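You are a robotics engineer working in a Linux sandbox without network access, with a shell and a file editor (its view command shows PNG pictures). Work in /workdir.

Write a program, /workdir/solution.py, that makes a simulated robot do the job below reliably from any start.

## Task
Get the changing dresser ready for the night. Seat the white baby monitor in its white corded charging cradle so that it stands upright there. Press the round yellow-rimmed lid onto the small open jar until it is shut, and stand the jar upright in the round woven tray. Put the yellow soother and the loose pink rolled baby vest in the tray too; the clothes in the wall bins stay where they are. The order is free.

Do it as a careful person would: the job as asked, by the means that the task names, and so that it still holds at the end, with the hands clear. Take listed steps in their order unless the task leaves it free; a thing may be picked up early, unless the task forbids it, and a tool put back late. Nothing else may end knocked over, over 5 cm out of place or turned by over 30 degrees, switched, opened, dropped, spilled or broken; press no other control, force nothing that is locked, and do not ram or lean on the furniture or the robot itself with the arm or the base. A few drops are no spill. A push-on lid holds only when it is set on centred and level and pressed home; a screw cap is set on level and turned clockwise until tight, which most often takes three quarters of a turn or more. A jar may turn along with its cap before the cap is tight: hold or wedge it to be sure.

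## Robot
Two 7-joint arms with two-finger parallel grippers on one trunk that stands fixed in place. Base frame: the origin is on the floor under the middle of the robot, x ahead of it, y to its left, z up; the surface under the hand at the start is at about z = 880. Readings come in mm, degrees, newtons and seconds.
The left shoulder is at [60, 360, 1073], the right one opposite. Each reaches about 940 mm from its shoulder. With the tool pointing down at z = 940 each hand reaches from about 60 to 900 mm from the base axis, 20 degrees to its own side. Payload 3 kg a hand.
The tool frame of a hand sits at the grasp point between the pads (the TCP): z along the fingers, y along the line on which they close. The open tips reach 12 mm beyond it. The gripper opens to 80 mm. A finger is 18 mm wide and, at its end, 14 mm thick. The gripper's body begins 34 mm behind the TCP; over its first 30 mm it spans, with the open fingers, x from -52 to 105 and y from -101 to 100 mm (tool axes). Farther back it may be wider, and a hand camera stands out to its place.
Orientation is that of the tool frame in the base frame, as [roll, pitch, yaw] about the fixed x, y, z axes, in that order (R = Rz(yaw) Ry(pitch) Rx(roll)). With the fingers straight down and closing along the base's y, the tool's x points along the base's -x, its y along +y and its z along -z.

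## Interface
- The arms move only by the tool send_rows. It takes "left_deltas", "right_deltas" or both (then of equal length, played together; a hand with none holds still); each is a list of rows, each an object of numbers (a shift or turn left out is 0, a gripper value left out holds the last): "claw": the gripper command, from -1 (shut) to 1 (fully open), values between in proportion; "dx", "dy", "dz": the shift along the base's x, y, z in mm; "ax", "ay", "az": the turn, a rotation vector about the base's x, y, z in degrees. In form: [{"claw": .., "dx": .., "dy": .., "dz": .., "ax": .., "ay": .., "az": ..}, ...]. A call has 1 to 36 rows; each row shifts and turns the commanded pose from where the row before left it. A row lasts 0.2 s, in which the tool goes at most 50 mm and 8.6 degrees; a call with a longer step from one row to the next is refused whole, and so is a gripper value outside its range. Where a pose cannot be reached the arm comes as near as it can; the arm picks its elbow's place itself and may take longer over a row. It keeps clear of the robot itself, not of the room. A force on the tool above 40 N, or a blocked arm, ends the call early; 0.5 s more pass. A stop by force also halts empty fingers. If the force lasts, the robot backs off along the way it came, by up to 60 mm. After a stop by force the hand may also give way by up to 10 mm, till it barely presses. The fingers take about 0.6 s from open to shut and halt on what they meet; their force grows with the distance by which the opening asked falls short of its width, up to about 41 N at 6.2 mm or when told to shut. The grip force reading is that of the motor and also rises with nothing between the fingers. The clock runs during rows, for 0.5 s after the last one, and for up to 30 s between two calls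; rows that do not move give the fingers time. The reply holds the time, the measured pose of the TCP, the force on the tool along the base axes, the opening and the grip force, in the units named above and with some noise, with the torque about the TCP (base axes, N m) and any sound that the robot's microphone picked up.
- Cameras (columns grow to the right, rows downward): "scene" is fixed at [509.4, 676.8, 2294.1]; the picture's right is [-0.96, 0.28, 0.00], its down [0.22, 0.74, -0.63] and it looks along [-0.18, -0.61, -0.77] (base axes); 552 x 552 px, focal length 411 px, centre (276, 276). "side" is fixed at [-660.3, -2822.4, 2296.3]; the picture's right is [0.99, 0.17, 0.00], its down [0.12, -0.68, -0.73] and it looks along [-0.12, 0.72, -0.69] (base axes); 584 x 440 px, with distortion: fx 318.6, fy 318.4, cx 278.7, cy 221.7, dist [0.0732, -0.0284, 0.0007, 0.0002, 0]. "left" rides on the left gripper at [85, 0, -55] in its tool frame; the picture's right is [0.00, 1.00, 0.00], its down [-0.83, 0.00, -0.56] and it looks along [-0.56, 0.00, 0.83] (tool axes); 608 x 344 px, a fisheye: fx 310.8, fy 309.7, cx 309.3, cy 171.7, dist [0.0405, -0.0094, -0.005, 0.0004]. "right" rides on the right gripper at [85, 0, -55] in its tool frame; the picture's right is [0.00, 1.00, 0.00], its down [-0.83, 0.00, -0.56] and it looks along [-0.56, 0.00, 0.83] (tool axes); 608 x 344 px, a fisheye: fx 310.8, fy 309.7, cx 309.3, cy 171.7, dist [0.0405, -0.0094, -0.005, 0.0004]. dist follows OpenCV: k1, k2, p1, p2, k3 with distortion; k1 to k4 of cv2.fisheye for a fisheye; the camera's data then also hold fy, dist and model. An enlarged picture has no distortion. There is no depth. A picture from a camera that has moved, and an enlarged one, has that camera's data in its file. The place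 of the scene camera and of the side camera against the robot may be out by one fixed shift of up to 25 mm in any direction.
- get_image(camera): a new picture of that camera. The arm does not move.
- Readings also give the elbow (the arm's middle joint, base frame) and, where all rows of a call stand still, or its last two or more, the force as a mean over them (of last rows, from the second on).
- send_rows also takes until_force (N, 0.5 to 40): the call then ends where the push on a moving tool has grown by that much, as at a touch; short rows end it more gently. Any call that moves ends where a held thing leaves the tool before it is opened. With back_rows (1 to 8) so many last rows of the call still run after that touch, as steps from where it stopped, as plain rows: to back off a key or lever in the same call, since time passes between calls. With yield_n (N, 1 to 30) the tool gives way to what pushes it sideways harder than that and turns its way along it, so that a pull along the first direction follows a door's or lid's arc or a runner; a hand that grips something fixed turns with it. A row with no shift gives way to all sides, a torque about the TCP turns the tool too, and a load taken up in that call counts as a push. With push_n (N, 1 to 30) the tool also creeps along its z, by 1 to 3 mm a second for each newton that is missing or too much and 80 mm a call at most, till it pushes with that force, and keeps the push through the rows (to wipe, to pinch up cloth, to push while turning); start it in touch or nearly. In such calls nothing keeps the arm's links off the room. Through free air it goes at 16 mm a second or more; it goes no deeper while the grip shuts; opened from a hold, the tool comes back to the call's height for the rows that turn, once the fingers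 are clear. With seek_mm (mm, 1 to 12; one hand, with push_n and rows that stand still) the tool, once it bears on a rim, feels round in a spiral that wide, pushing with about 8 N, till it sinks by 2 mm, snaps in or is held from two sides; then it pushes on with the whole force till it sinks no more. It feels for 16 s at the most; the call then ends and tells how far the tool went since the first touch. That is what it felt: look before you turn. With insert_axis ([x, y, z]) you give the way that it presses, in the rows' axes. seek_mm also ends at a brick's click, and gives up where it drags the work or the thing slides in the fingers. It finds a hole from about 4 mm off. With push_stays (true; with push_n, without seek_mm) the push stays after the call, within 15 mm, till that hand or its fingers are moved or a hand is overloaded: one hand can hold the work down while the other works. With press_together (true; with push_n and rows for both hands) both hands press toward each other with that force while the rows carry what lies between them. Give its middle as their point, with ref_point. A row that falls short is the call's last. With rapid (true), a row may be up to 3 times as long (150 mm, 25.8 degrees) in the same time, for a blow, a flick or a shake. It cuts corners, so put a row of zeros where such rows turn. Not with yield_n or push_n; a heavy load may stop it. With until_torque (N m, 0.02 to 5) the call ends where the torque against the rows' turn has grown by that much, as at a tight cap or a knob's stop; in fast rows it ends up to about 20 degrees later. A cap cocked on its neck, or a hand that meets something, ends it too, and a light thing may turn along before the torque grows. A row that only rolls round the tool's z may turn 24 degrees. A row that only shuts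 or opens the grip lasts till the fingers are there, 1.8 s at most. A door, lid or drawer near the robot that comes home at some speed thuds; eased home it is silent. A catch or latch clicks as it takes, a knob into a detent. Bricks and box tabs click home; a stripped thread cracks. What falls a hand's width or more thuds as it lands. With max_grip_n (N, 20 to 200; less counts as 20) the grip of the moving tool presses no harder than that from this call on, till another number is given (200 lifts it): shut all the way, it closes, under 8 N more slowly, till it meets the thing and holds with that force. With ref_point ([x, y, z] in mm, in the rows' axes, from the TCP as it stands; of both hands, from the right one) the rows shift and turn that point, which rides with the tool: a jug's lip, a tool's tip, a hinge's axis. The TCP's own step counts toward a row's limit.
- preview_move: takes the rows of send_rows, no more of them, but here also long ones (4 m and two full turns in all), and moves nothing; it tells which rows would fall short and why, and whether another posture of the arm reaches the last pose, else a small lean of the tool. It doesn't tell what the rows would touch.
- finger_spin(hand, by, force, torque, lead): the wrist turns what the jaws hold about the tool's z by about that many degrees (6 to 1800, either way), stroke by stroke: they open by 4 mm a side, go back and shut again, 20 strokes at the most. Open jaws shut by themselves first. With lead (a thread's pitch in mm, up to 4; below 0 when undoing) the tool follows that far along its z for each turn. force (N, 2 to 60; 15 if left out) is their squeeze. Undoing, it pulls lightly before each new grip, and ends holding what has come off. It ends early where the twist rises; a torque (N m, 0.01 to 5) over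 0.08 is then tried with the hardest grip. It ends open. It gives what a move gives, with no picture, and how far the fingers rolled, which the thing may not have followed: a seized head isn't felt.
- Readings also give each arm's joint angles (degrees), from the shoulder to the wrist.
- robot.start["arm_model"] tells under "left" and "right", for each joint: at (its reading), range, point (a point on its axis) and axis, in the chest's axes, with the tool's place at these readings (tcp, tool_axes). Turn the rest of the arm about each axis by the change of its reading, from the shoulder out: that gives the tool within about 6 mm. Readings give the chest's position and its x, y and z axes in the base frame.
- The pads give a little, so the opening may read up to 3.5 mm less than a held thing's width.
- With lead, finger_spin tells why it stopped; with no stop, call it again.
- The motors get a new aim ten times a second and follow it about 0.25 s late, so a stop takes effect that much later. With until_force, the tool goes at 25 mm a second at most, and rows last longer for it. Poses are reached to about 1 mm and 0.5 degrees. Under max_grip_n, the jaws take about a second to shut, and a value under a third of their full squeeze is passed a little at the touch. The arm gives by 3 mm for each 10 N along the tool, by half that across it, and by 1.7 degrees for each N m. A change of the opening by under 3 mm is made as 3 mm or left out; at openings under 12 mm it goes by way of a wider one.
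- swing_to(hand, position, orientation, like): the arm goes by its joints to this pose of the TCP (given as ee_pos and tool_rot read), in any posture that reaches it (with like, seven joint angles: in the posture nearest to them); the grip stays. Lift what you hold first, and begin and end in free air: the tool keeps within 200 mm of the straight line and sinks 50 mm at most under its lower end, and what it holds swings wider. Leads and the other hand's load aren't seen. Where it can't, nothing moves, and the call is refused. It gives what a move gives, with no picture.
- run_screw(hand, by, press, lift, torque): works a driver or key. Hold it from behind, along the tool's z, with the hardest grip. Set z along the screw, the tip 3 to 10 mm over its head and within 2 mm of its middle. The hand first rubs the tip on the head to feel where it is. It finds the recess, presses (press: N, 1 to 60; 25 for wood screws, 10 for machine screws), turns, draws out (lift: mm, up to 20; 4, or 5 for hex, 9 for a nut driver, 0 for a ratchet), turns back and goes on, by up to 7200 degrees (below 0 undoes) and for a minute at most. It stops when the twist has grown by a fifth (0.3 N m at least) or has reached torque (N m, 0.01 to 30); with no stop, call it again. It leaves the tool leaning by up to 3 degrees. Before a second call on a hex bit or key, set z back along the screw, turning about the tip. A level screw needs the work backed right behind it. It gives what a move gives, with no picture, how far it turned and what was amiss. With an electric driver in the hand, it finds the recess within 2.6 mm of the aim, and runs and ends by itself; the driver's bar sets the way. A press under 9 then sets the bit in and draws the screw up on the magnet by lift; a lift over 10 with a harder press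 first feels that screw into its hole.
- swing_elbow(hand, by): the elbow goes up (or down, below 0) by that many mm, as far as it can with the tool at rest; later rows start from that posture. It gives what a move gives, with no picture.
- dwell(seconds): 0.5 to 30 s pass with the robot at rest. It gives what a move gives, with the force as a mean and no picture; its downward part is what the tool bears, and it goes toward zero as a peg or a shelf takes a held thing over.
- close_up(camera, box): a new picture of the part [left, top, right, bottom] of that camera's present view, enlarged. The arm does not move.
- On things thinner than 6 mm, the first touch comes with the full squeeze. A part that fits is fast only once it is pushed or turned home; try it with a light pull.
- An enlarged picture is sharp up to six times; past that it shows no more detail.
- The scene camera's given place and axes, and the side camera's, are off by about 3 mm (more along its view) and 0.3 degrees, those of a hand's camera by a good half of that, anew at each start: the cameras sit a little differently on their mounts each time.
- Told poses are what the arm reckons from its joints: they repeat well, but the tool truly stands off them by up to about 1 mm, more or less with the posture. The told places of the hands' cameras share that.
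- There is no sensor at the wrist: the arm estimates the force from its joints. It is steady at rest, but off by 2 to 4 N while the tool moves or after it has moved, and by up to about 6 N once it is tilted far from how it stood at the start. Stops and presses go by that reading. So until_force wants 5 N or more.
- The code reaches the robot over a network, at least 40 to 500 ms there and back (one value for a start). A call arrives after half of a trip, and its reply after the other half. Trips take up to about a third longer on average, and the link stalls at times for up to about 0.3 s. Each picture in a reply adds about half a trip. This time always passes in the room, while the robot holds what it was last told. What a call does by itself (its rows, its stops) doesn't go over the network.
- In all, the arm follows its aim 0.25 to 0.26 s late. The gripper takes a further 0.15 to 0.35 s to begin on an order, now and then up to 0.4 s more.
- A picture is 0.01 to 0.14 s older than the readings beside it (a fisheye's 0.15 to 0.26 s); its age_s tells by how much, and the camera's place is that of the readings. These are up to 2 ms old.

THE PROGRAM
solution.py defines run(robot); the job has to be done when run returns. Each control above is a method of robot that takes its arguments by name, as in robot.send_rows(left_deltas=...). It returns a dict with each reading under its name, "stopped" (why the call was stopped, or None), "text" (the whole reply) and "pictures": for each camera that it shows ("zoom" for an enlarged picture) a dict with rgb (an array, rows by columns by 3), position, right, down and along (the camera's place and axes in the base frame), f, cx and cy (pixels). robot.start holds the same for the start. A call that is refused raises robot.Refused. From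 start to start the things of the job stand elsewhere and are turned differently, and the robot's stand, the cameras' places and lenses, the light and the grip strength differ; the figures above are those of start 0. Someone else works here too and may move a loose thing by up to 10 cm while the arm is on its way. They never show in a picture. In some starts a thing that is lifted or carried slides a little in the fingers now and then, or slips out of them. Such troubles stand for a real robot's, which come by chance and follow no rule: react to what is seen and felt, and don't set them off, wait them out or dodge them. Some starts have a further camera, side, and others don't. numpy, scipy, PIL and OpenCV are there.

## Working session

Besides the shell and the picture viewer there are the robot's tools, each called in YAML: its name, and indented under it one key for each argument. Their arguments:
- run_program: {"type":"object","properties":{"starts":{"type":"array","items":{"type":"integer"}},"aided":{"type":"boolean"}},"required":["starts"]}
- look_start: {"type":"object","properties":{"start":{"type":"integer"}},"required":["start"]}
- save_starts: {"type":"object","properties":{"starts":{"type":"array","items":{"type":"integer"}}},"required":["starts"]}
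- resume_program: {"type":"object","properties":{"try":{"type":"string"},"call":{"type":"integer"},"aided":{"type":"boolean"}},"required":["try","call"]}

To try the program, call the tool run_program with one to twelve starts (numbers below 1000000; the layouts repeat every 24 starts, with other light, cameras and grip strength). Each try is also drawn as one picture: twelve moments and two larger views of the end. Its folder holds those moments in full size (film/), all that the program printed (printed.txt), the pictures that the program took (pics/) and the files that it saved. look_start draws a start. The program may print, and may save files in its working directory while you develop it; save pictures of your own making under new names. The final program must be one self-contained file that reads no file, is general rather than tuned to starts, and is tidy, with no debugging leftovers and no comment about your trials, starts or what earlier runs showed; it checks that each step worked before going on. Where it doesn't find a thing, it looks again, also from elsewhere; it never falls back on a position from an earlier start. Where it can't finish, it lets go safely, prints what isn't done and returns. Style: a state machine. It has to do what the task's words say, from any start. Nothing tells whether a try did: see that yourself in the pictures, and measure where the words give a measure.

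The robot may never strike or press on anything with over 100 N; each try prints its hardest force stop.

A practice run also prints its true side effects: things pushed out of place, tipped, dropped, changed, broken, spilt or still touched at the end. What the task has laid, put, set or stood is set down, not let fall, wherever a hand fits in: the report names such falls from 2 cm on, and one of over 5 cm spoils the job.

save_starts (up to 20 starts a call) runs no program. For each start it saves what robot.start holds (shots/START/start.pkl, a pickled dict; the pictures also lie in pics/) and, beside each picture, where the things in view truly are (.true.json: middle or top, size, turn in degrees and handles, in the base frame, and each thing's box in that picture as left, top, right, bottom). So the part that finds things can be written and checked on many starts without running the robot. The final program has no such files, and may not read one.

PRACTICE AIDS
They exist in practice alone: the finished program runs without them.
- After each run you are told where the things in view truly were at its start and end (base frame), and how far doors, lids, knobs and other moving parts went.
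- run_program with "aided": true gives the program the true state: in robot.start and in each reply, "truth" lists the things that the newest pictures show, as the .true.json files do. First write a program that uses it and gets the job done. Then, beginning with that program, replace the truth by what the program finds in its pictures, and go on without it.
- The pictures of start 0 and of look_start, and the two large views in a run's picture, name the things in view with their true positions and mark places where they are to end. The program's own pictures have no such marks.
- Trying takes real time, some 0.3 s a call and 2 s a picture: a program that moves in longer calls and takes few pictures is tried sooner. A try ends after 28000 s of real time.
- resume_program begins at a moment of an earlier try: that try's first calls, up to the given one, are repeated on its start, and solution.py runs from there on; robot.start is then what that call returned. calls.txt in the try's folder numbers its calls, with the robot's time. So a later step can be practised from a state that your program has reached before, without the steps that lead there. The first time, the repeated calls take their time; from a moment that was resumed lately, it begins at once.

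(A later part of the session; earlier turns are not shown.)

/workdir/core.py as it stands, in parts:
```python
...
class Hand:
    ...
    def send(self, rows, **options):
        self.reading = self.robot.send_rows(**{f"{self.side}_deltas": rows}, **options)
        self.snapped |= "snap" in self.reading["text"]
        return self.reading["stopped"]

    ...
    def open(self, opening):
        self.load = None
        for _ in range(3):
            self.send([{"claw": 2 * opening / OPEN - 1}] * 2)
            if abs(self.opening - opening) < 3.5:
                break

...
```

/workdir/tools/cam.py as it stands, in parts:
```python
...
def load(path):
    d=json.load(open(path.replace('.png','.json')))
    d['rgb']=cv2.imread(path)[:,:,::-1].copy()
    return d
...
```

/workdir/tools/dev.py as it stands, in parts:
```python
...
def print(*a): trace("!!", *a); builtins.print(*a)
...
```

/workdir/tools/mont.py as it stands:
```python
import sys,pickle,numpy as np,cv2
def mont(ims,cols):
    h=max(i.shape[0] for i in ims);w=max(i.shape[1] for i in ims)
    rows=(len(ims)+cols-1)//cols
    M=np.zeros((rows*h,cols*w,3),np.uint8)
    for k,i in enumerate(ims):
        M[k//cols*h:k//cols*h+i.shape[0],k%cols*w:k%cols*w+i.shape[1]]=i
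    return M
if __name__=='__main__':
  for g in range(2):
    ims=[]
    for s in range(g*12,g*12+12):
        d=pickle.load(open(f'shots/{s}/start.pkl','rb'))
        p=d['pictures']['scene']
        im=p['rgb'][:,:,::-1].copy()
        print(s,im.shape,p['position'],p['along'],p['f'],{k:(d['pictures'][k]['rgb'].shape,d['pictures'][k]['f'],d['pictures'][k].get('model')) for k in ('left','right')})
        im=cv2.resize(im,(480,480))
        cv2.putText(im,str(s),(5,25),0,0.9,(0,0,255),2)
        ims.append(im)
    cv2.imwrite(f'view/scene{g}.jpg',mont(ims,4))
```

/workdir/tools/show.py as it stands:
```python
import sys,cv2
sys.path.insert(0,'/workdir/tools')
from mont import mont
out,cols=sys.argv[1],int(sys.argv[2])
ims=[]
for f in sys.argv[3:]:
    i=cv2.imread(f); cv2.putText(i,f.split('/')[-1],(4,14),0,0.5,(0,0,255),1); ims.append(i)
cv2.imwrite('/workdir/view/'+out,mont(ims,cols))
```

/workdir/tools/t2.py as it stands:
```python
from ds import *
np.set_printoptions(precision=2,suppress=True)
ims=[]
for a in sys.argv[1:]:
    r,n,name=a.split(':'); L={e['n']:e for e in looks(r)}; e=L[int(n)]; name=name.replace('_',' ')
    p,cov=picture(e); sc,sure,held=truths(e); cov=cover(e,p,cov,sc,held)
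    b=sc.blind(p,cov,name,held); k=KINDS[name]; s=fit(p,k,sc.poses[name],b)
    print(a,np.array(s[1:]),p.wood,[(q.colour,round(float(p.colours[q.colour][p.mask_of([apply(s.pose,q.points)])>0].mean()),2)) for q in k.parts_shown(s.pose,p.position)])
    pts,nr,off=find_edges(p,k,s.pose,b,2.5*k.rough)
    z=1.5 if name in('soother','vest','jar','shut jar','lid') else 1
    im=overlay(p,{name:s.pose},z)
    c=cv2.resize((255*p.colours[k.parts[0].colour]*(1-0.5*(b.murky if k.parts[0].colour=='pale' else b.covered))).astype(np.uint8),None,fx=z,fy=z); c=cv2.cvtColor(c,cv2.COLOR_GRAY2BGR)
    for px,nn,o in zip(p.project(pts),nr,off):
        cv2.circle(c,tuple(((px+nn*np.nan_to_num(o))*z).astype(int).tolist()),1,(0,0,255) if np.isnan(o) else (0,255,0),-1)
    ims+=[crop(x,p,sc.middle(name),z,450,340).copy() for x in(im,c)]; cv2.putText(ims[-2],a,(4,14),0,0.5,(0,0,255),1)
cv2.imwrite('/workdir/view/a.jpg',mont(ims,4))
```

```bash
cd /workdir; n=$(grep -n "MOVE monitor" runs/008_start17/trace.txt | head -1 | cut -d: -f1); tail -n +$n runs/008_start17/trace.txt | sed -E 's/\| (tray|vest|lid|jar|shut j|soothe) [^|]*//g; s/ J\[[^]]*\]//; s/send_rows//' | cut -c1-170 | head -75
```

```text
  MOVE monitor right cost 3.3 w34 [694 13 976 -42 -22] -> [510 -77 972 85 -22]  cpu0.5
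APPROACH
  #166 t274  r n10 uf- [714.0 -3.9 1039.9 -41.4 -22.0] w67.9 g0.0 F[1 0 2] 
  #167 look r | cradle s0.93v0.8 e[2.6 3.4] | monito s0.91v1.0 e[-0.8 1.0]
  #168 t278  r n9 uf8 [703.9 6.7 1008.7 -41.8 -22.0] w67.9 g0.0 F[0 -1 4] 
  #169 look r | cradle s0.94v0.6 e[2.6 3.4] | monito s0.86v1.0 e[-0.5 0.8]
  #170 t281  r n9 uf8 [694.3 14.1 975.8 -41.8 -22.0] w67.9 g0.1 F[1 0 2] 
  #171 look r | cradle s0.95v0.3 e[2.6 3.4] | monito s0.89v0.9 e[-0.8 1.0]
GRASP
  #172 t283  r n1 uf- [694.3 14.1 975.9 -41.9 -22.0] w34.1 g28.1 F[1 0 3] 
  #173 t285  r n2 uf- [694.3 14.1 975.9 -41.9 -21.9] w34.1 g27.9 F[1 0 2] 
  #174 t287  r n5 uf- [694.4 14.1 1000.9 -41.9 -21.9] w34.1 g27.7 F[0 -0 -1] 
  #175 look r | cradle s0.95v0.5 e[2.6 3.4] | *monito s0.89v0.8 e[0.4 0.7 1.0] in[-29.1 0.2 90.5]
CARRY
  #177 t291  r n15 uf- [585.6 -39.5 998.4 33.3 -22.5] w34.1 g28.0 F[2 -1 -1] 
  #178 look r | *monito s0.87v0.8 e[-0.8 1.2 0.9]T1 in[-29.1 0.4 90.2]
  #180 t295  r n11 uf- [510.2 -75.3 996.3 84.7 -23.2] w33.8 g27.3 F[2 -1 5] 
  #181 look r | *monito s0.22v0.7 e[-3.0 -23.0 21.9] in[-29.1 0.4 90.2]
SET_DOWN
  #182 t298  r n16 uf6 [510.4 -75.2 996.3 84.6 -23.2] w33.8 g27.3 F[2 -1 2] stopped in row 3 (right hand): TOUCH
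  #183 t299  r n16 uf9 [510.6 -75.0 996.3 84.5 -23.2] w33.8 g27.2 F[2 -1 2] stopped in row 3 (right hand): TOUCH
!! SET_DOWN: the monitor met something above its place
RECOVER
CARRY
  #185 t301  r n5 uf- [511.7 -13.0 996.3 84.6 -23.2] w33.8 g27.0 F[2 -3 6] 
  #186 look r | *monito s0.22v0.7 e[-2.5 -22.7 21.9] in[-29.1 0.4 90.2]
SET_DOWN
  #187 t303  r n16 uf6 [511.7 -12.7 996.3 84.6 -23.2] w33.8 g27.5 F[2 -2 3] stopped in row 2 (right hand): TOUCH
  #188 t305  r n16 uf9 [511.8 -12.7 996.3 84.5 -23.2] w33.8 g27.6 F[2 -2 3] stopped in row 3 (right hand): TOUCH
!! SET_DOWN: the monitor met something above its place
RECOVER
CARRY
  #190 t307  r n4 uf- [517.5 42.8 996.7 84.1 -23.3] w33.8 g27.8 F[1 -0 6] 
  #191 look r | cradle s0.91v0.2 e[2.6 3.4] | *monito s0.23v0.7 e[-2.9 -22.0 22.3] in[-29.1 0.4 90.2]
SET_DOWN
  #192 t309  r n16 uf6 [517.5 43.1 996.5 84.0 -23.1] w33.8 g27.2 F[1 -0 3] stopped in row 3 (right hand): TOUCH
  #193 t311  r n16 uf9 [517.3 42.7 996.4 84.2 -23.2] w33.8 g28.0 F[0 -2 2] stopped in row 4 (right hand): TOUCH
!! SET_DOWN: the monitor met something above its place
RECOVER
CARRY
  #195 t313  r n5 uf- [562.1 -17.8 996.2 84.2 -23.2] w33.8 g27.0 F[1 1 4] 
  #196 look r | *monito s0.22v0.7 e[-3.2 -22.5 21.8] in[-29.1 0.4 90.2]
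SET_DOWN
  #197 t315  r n16 uf6 [562.0 -17.6 996.2 84.2 -23.1] w33.8 g26.6 F[0 -0 3] stopped in row 3 (right hand): TOUCH
  #198 t317  r n16 uf9 [562.1 -17.4 996.2 84.2 -23.1] w33.8 g27.2 F[1 -0 2] stopped in row 4 (right hand): TOUCH
!! SET_DOWN: the monitor met something above its place
RECOVER
  #199 t318  r n9 uf7 [562.3 -17.3 996.2 84.2 -23.1] w33.8 g27.2 F[1 -0 2] stopped in row 3 (right hand): TOUCH
  #200 t320  r n2 uf- [562.2 -17.3 996.2 84.2 -23.1] w67.9 g0.0 F[1 -0 2] 
  #201 t322  r n6 uf- [563.1 -4.2 1028.1 84.1 -23.6] w67.9 g0.1 F[2 -1 2] 
SURVEY
  #203 t326  r n15 uf- [474.7 -193.4 1216.2 -5.1 -7.7] w79.8 g0.1 F[2 2 -0] 
  #204 look r | cradle s0.94v0.5 | monito s0.91v1.0 @[565 -4 936]y-7 e[0.6 -0.9] 
CHOOSE
  MOVE monitor left cost 5.3 w66 [565 -4 977 -7 45] -> [883 200 1001 -5 45]  cpu0.2
APPROACH
  #206 t330  r n10 uf- [250.0 -470.7 1230.1 -0.2 -0.2] w79.8 g0.1 F[2 -1 -0] 
  #208 t335  l n15 uf- [515.5 2.7 1027.0 -7.2 45.0] w80.0 g0.0 F[0 -0 2] 
  #209 look l | monito s0.90v0.7 e[0.9 -1.3]
  #210 t338  l n10 uf8 [541.2 2.3 1001.4 -13.6 45.0] w80.0 g0.0 F[-0 1 0] 
  #211 look l | monito s0.97v0.6 e[1.7 -1.1]
  #212 t342  l n10 uf8 [565.0 -4.0 977.0 -7.9 44.9] w80.0 g0.1 F[1 -0 1] 
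  #213 look l | monito s0.97v0.5 e[1.4 -1.0]
GRASP
  #214 t344  l n1 uf- [565.7 -5.0 977.2 -7.5 44.9] w66.2 g28.3 F[0 0 1] 
  #215 t345  l n2 uf- [565.7 -5.0 977.2 -7.5 44.9] w66.2 g27.9 F[0 0 0] 
  #216 t347  l n5 uf- [565.4 -4.4 1002.3 -7.5 44.9] w66.2 g28.4 F[1 -1 0] 
  #217 look l | *monito s0.97v0.4 e[0.8 -0.1 -0.1]T1 in[68.8 0.1 68.8]
CARRY
  #219 t351  l n12 uf- [808.2 152.6 1020.2 -7.4 45.0] w66.2 g27.7 F[-0 0 -0] 
  #220 look l | cradle s0.88v0.4 e[2.6 3.4] | *monito s0.92v0.1 e[1.6 -0.3 -0.2] in[68.8 0.1 68.8]
  #222 t354  l n5 uf- [884.1 199.4 1026.0 -7.2 44.1] w66.2 g28.1 F[1 -1 -1] 
  #223 look l | *monito s0.84v0.0 e[1.1 -0.4 -0.3]T1 in[68.8 0.1 68.8]
SET_DOWN
  #224 t358  l n16 uf6 [884.3 200.3 1005.6 -7.1 44.7] w66.2 g28.0 F[0 1 2] stopped in row 12 (left hand): TOUCH
```

```bash
cd /workdir/tools; cat ds.py | head -60; OMP_NUM_THREADS=1 timeout 100 python3 t2.py 8.10:114:monitor 8.16:72:monitor 8.17:181:monitor 8.17:223:monitor
```

```text
"""data set: every logged look with a scene of true poses"""
from rp import *
def all_runs():
    out=[]
    for d in sorted(glob.glob('/workdir/runs/*/log.pkl')):
        b=os.path.basename(os.path.dirname(d)); out.append(f"{int(b[:3])}.{b.split('start')[1]}")
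    return out
def true_pose(n,t):
    k=KINDS[n]; P=frame(yaw=t.get('yaw',0)+90); c=(k.points.min(0)+k.points.max(0))/2
    P=shifted(P,np.array(t['centre'])-apply(P,c))
    z=t['foot_top_z'][0]; P[2,3]=min((880,886,908),key=lambda f:abs(f-z))
    return P if abs(P[2,3]-z)<2.5 and t.get('tilt',0)<3 else None
def truths(e):
    sc=scene_of(e['after']); sure=set(); held=e['load_after'].name if e['load_after'] else None
    for t in e['truth']:
        if t.get('centre',[0,0,2000])[2]>1130: continue
        for n in sc.names:
            if NAMES[n]==t['name'] and n!=held:
                P=true_pose(n,t)
                if P is not None: sc.poses[n]=P; sure.add(n); sc.doubt=getattr(sc,'doubt',{}); sc.doubt[n]=1
    sc.lost={n for n in sc.names if n not in sc.poses}
    return sc,sure,held
def cover(e,p,cov,sc,held):
    if held: cov=cov|p.mask_of([apply(sc.poses[held],q.points) for q in KINDS[held].parts],grow=4)
    return cov
8.10:114:monitor [0.57 0.81 0.58 0.26] [ 0.17 -0.33] [('pale', 0.72), ('blue', 0.5)]
8.16:72:monitor [0.71 0.77 0.72 0.37] [ 0.18 -0.33] [('pale', 0.81), ('blue', 0.44)]
8.17:181:monitor [0. 0. 0. 0.] [ 0.22 -0.38] [('pale', 0.67), ('blue', 0.53)]
8.17:223:monitor [0. 0. 0. 0.] [ 0.2  -0.35] [('pale', 1.0)]
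```

View /workdir/view/a.jpg

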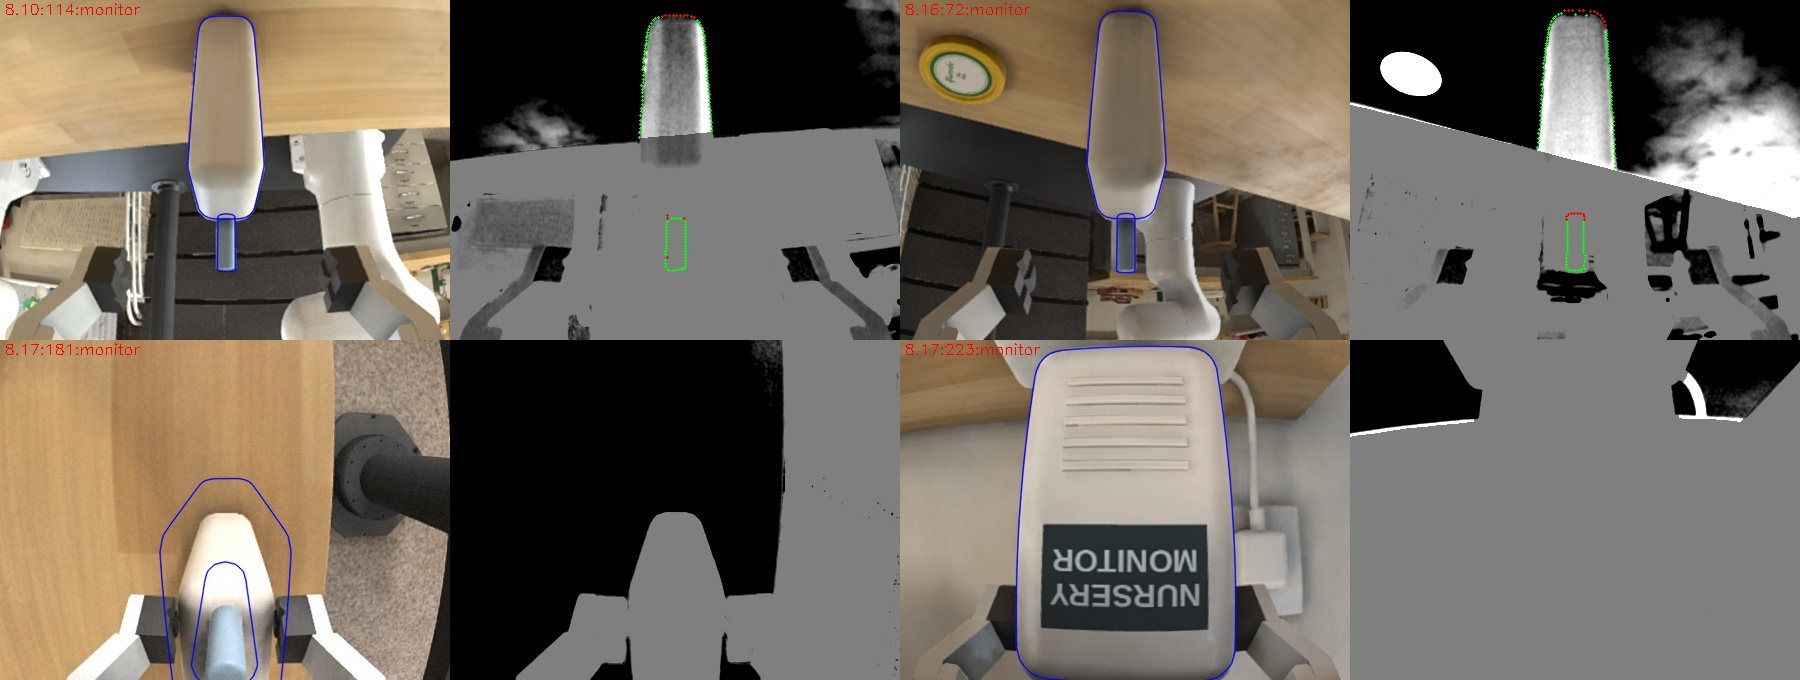

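```bash
cd /workdir/tools; cat ev.py; cat rp.py | head -40
```

```text
"""tracking benchmark: fits from near the true pose (positives) and from displaced poses (negatives)"""
from ds import *
from collections import defaultdict
from multiprocessing import Pool
np.set_printoptions(precision=2,suppress=True,linewidth=200)
def one(r):
  rng=np.random.default_rng(1); out=[]
  for e in looks(r):
    sc,sure,held=truths(e)
    if 'cradle' not in sc.poses: continue
    p,cov0=picture(e); cov=cover(e,p,cov0,sc,held)
    for n in sorted(sure):
        k=KINDS[n]; P=sc.poses[n]; mid=apply(P,k.middle); b=sc.blind(p,cov,n,held)
        ex=judge(p,k,P,b)
        if ex.seen<0.2 or not p.shows_well(k,P): continue
        d=np.linalg.norm(mid-p.position); el=np.degrees(np.arcsin((p.position[2]-mid[2])/d))
        s=fit(p,k,shifted(turned(P,(0,0,rng.normal()*2),mid),np.r_[rng.normal(size=2)*2,0]),b)
        dd=apply(s.pose,k.middle)-mid; to=(mid-p.position)[:2]; to/=np.linalg.norm(to)
        out.append(dict(r=r,n=e['n'],name=n,pos=True,s=s[1:],d=d,el=el,err=np.array([dd[:2]@to,to[0]*dd[1]-to[1]*dd[0]]),yaw=wrapped(heading(s.pose)-heading(P))))
        if n=='cradle': continue
        for _ in range(2):
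            a=rng.uniform(0,7); Q=shifted(P,rng.uniform(20,100)*np.array([np.cos(a),np.sin(a),0])); sc.poses[n]=Q
            if not sc.on_top(Q[:3,3],30): sc.poses[n]=P; continue
            b=sc.blind(p,cov,n,held); sc.poses[n]=P
            if judge(p,k,Q,b).seen<0.2: continue
            s=fit(p,k,Q,b); off=np.linalg.norm(apply(s.pose,k.middle)-mid)
            if off>8+d/40: out.append(dict(r=r,n=e['n'],name=n,pos=False,s=s[1:],d=d,el=el,off=off))
  return out
if __name__=='__main__':
  R=sum(Pool(2).map(one,[a for a in sys.argv[1:] if a[0]!='-'] or all_runs()),[]); pickle.dump(R,open('/tmp/ev.pkl','wb'))
  for n in KINDS:
    P=[x for x in R if x['name']==n and x['pos']]; N=[x for x in R if x['name']==n and not x['pos']]
    if not P: continue
    near=[x for x in P if x['d']<250]; sc=lambda L:np.array([x['s'][3] for x in L] or [0])
    E=np.array([x['err'] for x in near if x['s'][2]>.5] or [[0,0]]); F=np.array([x['err'] for x in P if x['d']>=250 and x['s'][2]>.5] or [[0,0]])
    print(f"{n:8s} pos {len(P)} pct1/5/50 {np.percentile(sc(P),[1,5,50])} <SURE {(sc(P)<SURE).sum()} near{len(near)} min {sc(near).min():.2f} bias {E.mean(0)} sd {E.std(0)} far {F.mean(0)} {F.std(0)} | neg {len(N)} {np.percentile(sc(N),[95,99,100])} >SURE {(sc(N)>SURE).sum()}")
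    if '-v' in sys.argv:
        print('   low',*[f"{x['r']}:{x['n']}({x['s'][3]:.2f} v{x['s'][2]:.1f} d{x['d']:.0f} e{x['el']:.0f})" for x in sorted(P,key=lambda x:x['s'][3])[:5]])
        print('   neg',*[f"{x['r']}:{x['n']}({x['s'][3]:.2f} v{x['s'][2]:.1f} d{x['d']:.0f} o{x['off']:.0f})" for x in sorted(N,key=lambda x:-x['s'][3])[:4]])
"""replay helpers: rp.py RUN n1 n2 ... [-z name] draws the looks with the fitted poses"""
import sys,glob,pickle,os; sys.path[:0]=['/workdir','/workdir/tools']
from core import *
from mont import mont
NAMES = {"monitor": "baby monitor", "cradle": "monitor cradle", "jar": "clay mask jar", "shut jar": "clay mask jar", "lid": "lid",
         "soother": "soother", "vest": "rolled baby vest", "tray": "seagrass tray"}
def rundir(r):
    a,_,b=str(r).partition('.'); return glob.glob(f'/workdir/runs/{int(a):03d}_start{b or "*"}')[0]
def scene_of(d):
    s=Scene(); s.__dict__.update(copy.deepcopy(d)); return s
def looks(r):
    d=rundir(r); L=pickle.load(open(d+'/log.pkl','rb'))
    fs=[f for f in sorted(glob.glob(d+'/pics/*.png'),key=lambda f:int(os.path.basename(f).split('_')[0])) if f.endswith(('left.png','right.png'))]
    assert len(fs)==len(L),(len(fs),len(L))
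    for e,f in zip(L,fs):
        e['file']=f; h=e['side']; e['run']=r
        e['pose']=frame(e['reading'][h+'_ee_pos'],*e['reading'][h+'_tool_rot'][::-1]); e['opening']=e['reading'][h+'_gripper_width']
        e['T']={t['name']:t for t in e['truth']}
        for k in('load','load_after'): e[k]=Load(*e[k]) if e[k] else None
    return L
def picture(e,correct=True):
    p=Picture(dict(e['data'],rgb=cv2.imread(e['file'])[:,:,::-1].copy()),e['wood'])
    if correct and e['error'] is not None: p.position=p.position-e['pose'][:3,:3]@e['error']
    cov=p.mask_of([apply(e['pose'],block(np.minimum(a,b),np.maximum(a,b))) for a,b in finger_boxes(e['opening'])],grow=2)
    return p,cov
def overlay(p,poses,k=1,box=None,colour=(255,0,0),im=None):
    if im is None: im=cv2.resize(p.rgb[:,:,::-1].copy(),None,fx=k,fy=k,interpolation=cv2.INTER_CUBIC)
    for n,P in poses.items():
        for part in KINDS[n].parts_shown(P,p.position):
            pts=apply(P,part.points)
            if ((pts-p.position)@p.axes[2]).max()>0:
                cv2.polylines(im,[np.clip(((p.project(p.outline(pts))+.5)*k-.5)*8,-1e5,1e5).astype(np.int32)],True,colour,1,cv2.LINE_AA,3)
    return im
def crop(im,p,pt,k,w=600,h=460):
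    c=(p.project(pt)*k).astype(int); x=int(np.clip(c[0]-w//2,0,im.shape[1]-w)); y=int(np.clip(c[1]-h//2,0,im.shape[0]-h)); return im[y:y+h,x:x+w]
if __name__=='__main__':
    a=sys.argv[1:]; z=None; k=1
    if '-z' in a: i=a.index('-z'); z=a[i+1]; k=float(a[i+2]); a=a[:i]
    L={e['n']:e for e in looks(a[0])}; ims=[]
    for n in a[1:]:
```

```bash
cd /workdir/tools; time OMP_NUM_THREADS=1 timeout 570 python3 ev.py -v; cat > e2.py <<'E'
import pickle,numpy as np
R=pickle.load(open('/tmp/ev.pkl','rb'))
names=sorted({x['name'] for x in R})
for lab,f in [('base',lambda f,e,v,s:s),('sqrtfill',lambda f,e,v,s:s/max(f,.01)),('edge.75',lambda f,e,v,s:max(s,.75*e*min(1,f/.55))),('edge.7',lambda f,e,v,s:max(s,.7*e*min(1,f/.55)))]:
    print(lab,*[f"{n}: miss {sum(f(*x['s'])<.5 for x in R if x['name']==n and x['pos'])} false {sum(f(*x['s'])>.5 and x['s'][2]>.2 for x in R if x['name']==n and not x['pos'])};" for n in names])
E
python3 e2.py
```

```text
cradle   pos 162 pct1/5/50 [0.76 0.8  0.89] <SURE 0 near74 min 0.73 bias [-0.46 -0.17] sd [1.59 1.12] far [0.06 0.05] [1.86 0.87] | neg 0 [0. 0. 0.] >SURE 0
   low 7.6:12(0.73 v0.5 d200 e17) 8.8:22(0.76 v0.4 d168 e51) 7.1:22(0.77 v0.3 d318 e30) 5.2:116(0.78 v0.3 d167 e52) 7.3:33(0.79 v0.4 d223 e51)
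   neg
tray     pos 355 pct1/5/50 [0.48 0.55 0.79] <SURE 6 near44 min 0.49 bias [-2.41  0.21] sd [0.83 0.95] far [1.15 0.16] [2.68 1.41] | neg 358 [0.4  0.44 0.49] >SURE 0
   low 8.11:132(0.37 v0.6 d471 e17) 8.16:130(0.38 v0.6 d570 e17) 5.2:121(0.45 v0.5 d537 e18) 8.14:123(0.48 v0.3 d276 e28) 7.0:116(0.49 v0.8 d225 e29)
   neg 8.13:68(0.49 v0.8 d209 o26) 7.0:83(0.48 v0.5 d274 o62) 8.15:34(0.47 v0.4 d300 o66) 8.16:120(0.45 v0.4 d377 o39)
jar      pos 157 pct1/5/50 [0.55 0.8  0.91] <SURE 2 near71 min 0.81 bias [-0.61  0.1 ] sd [0.77 0.55] far [-1.16 -0.31] [2.1  1.23] | neg 193 [0.44 0.63 0.71] >SURE 5
   low 8.9:19(0.27 v0.4 d376 e18) 8.9:26(0.42 v0.5 d501 e20) 7.3:26(0.65 v0.5 d336 e20) 8.16:126(0.69 v0.4 d299 e25) 7.3:15(0.77 v0.6 d312 e26)
   neg 8.17:94(0.71 v0.2 d104 o91) 7.4:35(0.63 v0.3 d94 o13) 8.13:37(0.63 v0.3 d81 o54) 7.3:46(0.58 v0.5 d128 o12)
lid      pos 118 pct1/5/50 [0.66 0.7  0.9 ] <SURE 0 near59 min 0.84 bias [-0.84  0.18] sd [0.49 0.49] far [-1.03 -0.64] [1.47 0.99] | neg 177 [0.07 0.12 0.13] >SURE 0
   low 7.3:26(0.57 v1.0 d383 e21) 7.4:26(0.65 v1.0 d446 e25) 8.8:26(0.68 v0.9 d438 e25) 7.4:22(0.68 v0.2 d416 e21) 8.16:126(0.69 v0.2 d411 e21)
   neg 8.8:38(0.13 v1.0 d109 o13) 7.0:0(0.13 v0.5 d332 o25) 7.3:50(0.12 v0.9 d109 o17) 8.14:35(0.11 v1.0 d128 o13)
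shut jar pos 294 pct1/5/50 [0.29 0.44 0.77] <SURE 20 near107 min 0.46 bias [-0.34 -0.07] sd [0.61 0.51] far [-0.36 -0.67] [1.74 1.79] | neg 449 [0.08 0.24 0.63] >SURE 2
   low 8.11:150(0.18 v0.6 d561 e16) 8.12:147(0.21 v1.0 d404 e18) 8.9:94(0.28 v0.2 d454 e18) 8.12:144(0.29 v1.0 d339 e20) 8.12:151(0.34 v1.0 d439 e22)
   neg 7.1:80(0.63 v0.4 d226 o91) 7.3:127(0.61 v0.3 d105 o47) 7.1:50(0.28 v0.7 d333 o23) 8.16:192(0.26 v0.7 d106 o43)
monitor  pos 272 pct1/5/50 [0.34 0.63 0.87] <SURE 7 near114 min 0.26 bias [ 0.42 -0.04] sd [0.95 0.57] far [-0.15 -0.66] [1.58 1.41] | neg 418 [0.4  0.6  0.67] >SURE 14
   low 8.10:114(0.26 v0.6 d181 e37) 8.10:101(0.27 v0.3 d309 e11) 8.10:98(0.28 v0.3 d253 e24) 8.16:79(0.36 v0.7 d181 e36) 8.16:72(0.37 v0.7 d178 e37)
   neg 7.0:90(0.67 v0.2 d372 o65) 7.1:22(0.63 v0.4 d262 o56) 8.10:123(0.62 v0.6 d162 o44) 7.6:12(0.61 v0.3 d94 o23)
soother  pos 444 pct1/5/50 [0.11 0.48 0.86] <SURE 23 near168 min 0.11 bias [-0.12 -0.17] sd [0.75 0.65] far [-0.36 -0.81] [1.96 1.4 ] | neg 662 [0.16 0.26 0.61] >SURE 2
   low 8.7:26(0.05 v0.8 d555 e20) 8.9:26(0.07 v0.9 d438 e26) 8.14:22(0.09 v0.8 d355 e24) 8.14:26(0.10 v0.9 d401 e28) 8.9:22(0.10 v0.9 d395 e22)
   neg 8.16:67(0.61 v0.4 d555 o33) 7.4:22(0.54 v0.1 d446 o101) 7.5:187(0.45 v0.3 d746 o40) 7.5:232(0.38 v0.3 d745 o36)
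vest     pos 428 pct1/5/50 [0.64 0.77 0.9 ] <SURE 2 near174 min 0.48 bias [-1.09  0.29] sd [1.74 0.91] far [-2.3  -1.39] [1.93 1.65] | neg 559 [0.17 0.35 0.51] >SURE 3
   low 8.11:153(0.41 v0.3 d686 e33) 8.17:14(0.48 v0.8 d103 e32) 7.5:10(0.60 v1.0 d315 e15) 8.5:10(0.60 v1.0 d314 e15) 8.13:8(0.64 v0.9 d470 e17)
   neg 7.1:246(0.51 v0.7 d530 o28) 8.13:94(0.51 v0.4 d238 o19) 8.9:129(0.50 v0.6 d504 o33) 8.8:144(0.39 v0.6 d531 o23)
base cradle: miss 0 false 0; jar: miss 2 false 4; lid: miss 0 false 0; monitor: miss 7 false 13; shut jar: miss 20 false 2; soother: miss 23 false 1; tray: miss 6 false 0; vest: miss 2 false 3;
sqrtfill cradle: miss 0 false 0; jar: miss 1 false 5; lid: miss 0 false 0; monitor: miss 4 false 16; shut jar: miss 14 false 2; soother: miss 19 false 2; tray: miss 1 false 3; vest: miss 1 false 3;
edge.75 cradle: miss 0 false 0; jar: miss 2 false 4; lid: miss 0 false 0; monitor: miss 4 false 13; shut jar: miss 5 false 2; soother: miss 19 false 1; tray: miss 2 false 0; vest: miss 1 false 3;
edge.7 cradle: miss 0 false 0; jar: miss 2 false 4; lid: miss 0 false 0; monitor: miss 4 false 13; shut jar: miss 6 false 2; soother: miss 21 false 1; tray: miss 3 false 0; vest: miss 1 false 3;
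real	1m14.495s
user	2m22.655s
sys	0m1.734s
```

```bash
cd /workdir; grep -h -o "\*[a-z j]* s0\.[0-9]*v[01]\.[0-9]" runs/008*/trace.txt | sort | awk '{k=$0; sub(/ s0.*/,"",k); if(c[k]++<5) printf "%s; ", $0}'; echo; for n in vest soother; do for s in 5 9 13; do grep -A40 "MOVE $n" runs/008_start$s/trace.txt | grep -m1 -A1 SET_DOWN | tail -1 | sed -E 's/ J\[[^]]*\]//' | cut -c1-140; done; done; python3 tools/show.py view/a.jpg 3 runs/008_start8/film/04*.png runs/008_start8/film/11*.png shots/8/pics/000_scene.png; ls runs/008_start8/film
```

```text
*jar s0.95v0.4; *jar s0.95v0.8; *jar s0.95v0.9; *jar s0.96v0.8; *jar s0.97v0.6; *lid s0.94v1.0; *lid s0.95v1.0; *lid s0.95v1.0; *lid s0.95v1.0; *lid s0.95v1.0; *monito s0.22v0.7; *monito s0.22v0.7; *monito s0.22v0.7; *monito s0.23v0.7; *monito s0.66v0.3; *shut j s0.65v0.7; *shut j s0.76v0.8; *shut j s0.83v0.6; *shut j s0.84v0.6; *shut j s0.85v0.7; *soothe s0.83v0.6; *soothe s0.86v0.6; *soothe s0.86v0.7; *soothe s0.87v0.6; *soothe s0.87v0.7; *vest s0.41v0.7; *vest s0.42v0.6; *vest s0.42v0.7; *vest s0.43v0.7; *vest s0.43v0.7; 
  #51 t78 send_rows r n15 uf6 [619.7 -397.2 911.2 0.2 -0.0] w35.5 g18.0 F[2 -0 -1] stopped in row 13 (right hand): TOUCH
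  #73 t97 send_rows r n16 uf6 [642.0 -198.8 910.8 -2.2 0.4] w36.5 g14.8 F[1 1 0] stopped in row 13 (right hand): TOUCH
  #72 t99 send_rows l n16 uf6 [601.0 -248.2 910.8 -11.9 15.1] w34.6 g18.1 F[-1 -0 2] stopped in row 14 (left hand): TOUCH
  #75 t115 send_rows r n16 uf6 [615.4 -337.4 907.2 100.5 -0.0] w16.0 g19.3 F[-0 0 -1] stopped in row 13 (right hand): TOUCH
  #98 t132 send_rows r n15 uf6 [673.1 -258.7 907.1 85.7 0.8] w16.1 g18.8 F[1 0 1] stopped in row 12 (right hand): TOUCH
  #98 t136 send_rows r n16 uf6 [537.8 -283.3 908.3 14.0 -2.6] w15.2 g18.6 F[-0 0 2] stopped in row 11 (right hand): TOUCH
00_0s.png
01_13s.png
02_30s.png
03_47s.png
04_58s.png
05_91s.png
06_119s.png
07_144s.png
08_164s.png
09_184s.png
10_223s.png
11_246s.png
```

View /workdir/view/a.jpg

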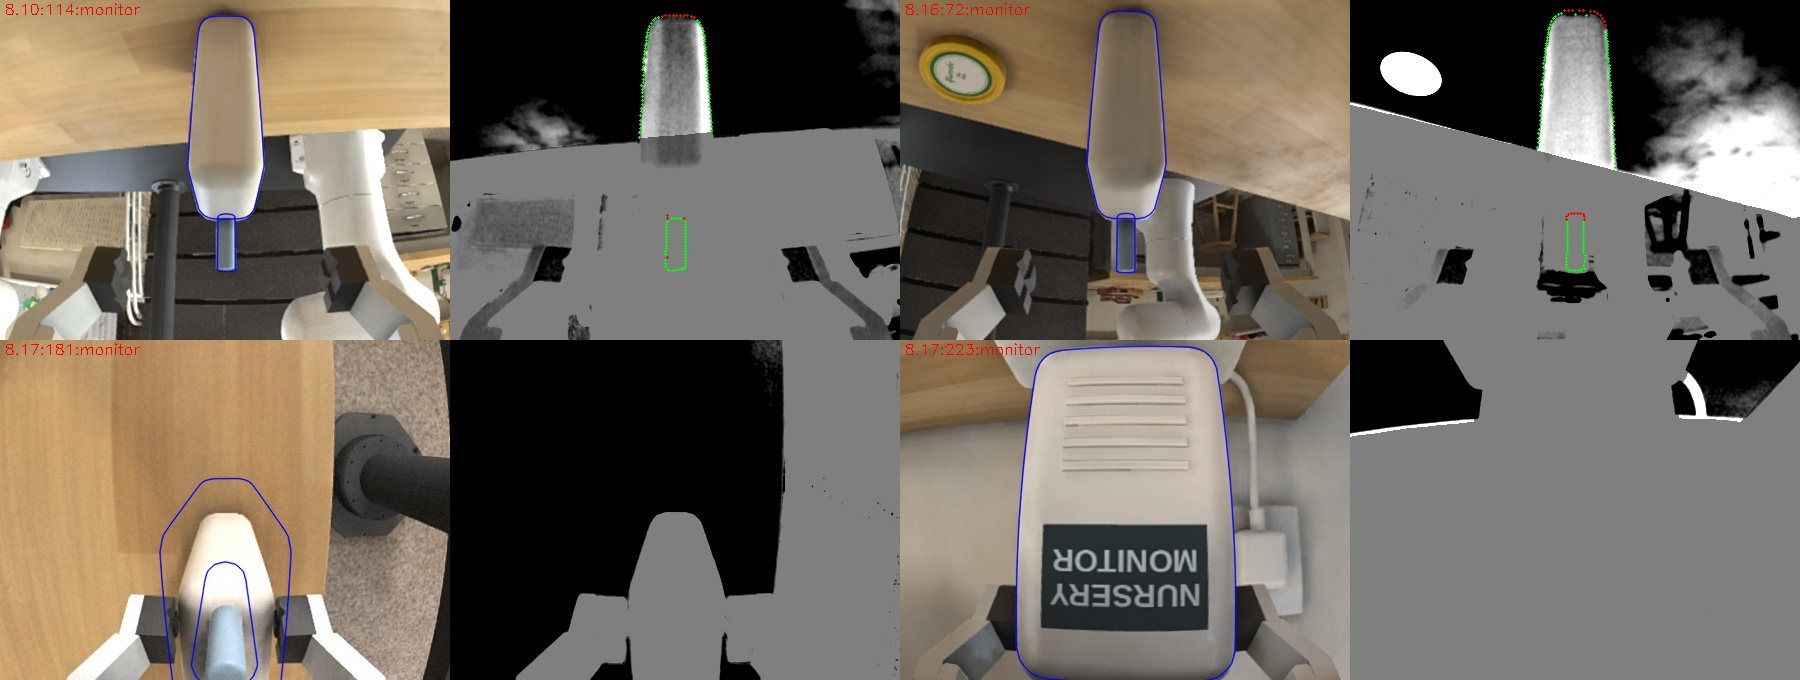

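```bash
cd /workdir; cat tools/show.py; ls -t view | head -3; cd tools;  OMP_NUM_THREADS=1 timeout 100 python3 t2.py 8.17:14:vest 8.10:123:monitor >/dev/null; cp ../view/a.jpg /tmp/v1.jpg; python3 rp.py 8.5 $(grep -m3 -o "#[0-9]* look r.*\*vest" ../runs/008_start5/trace.txt | grep -o "^#[0-9]*" | tr -d '#' | tr '\n' ' ') >/dev/null; python3 - <<'E'
import cv2,numpy as np,glob
a=cv2.imread('/tmp/v1.jpg'); b=cv2.imread('/workdir/view/a.jpg'); c=np.hstack([cv2.resize(cv2.imread(f),(600,450)) for f in ['/workdir/runs/008_start8/film/04_58s.png','/workdir/runs/008_start8/film/11_246s.png','/workdir/shots/8/pics/000_side.png']])
cv2.imwrite('/workdir/view/a.jpg',np.vstack([cv2.resize(x,(1800,x.shape[0]*1800//x.shape[1])) for x in (a,b,c)]))
E
```

```text
import sys,cv2
sys.path.insert(0,'/workdir/tools')
from mont import mont
out,cols=sys.argv[1],int(sys.argv[2])
ims=[]
for f in sys.argv[3:]:
    i=cv2.imread(f); cv2.putText(i,f.split('/')[-1],(4,14),0,0.5,(0,0,255),1); ims.append(i)
cv2.imwrite('/workdir/view/'+out,mont(ims,cols))
a.jpg
b.jpg
a.png
```

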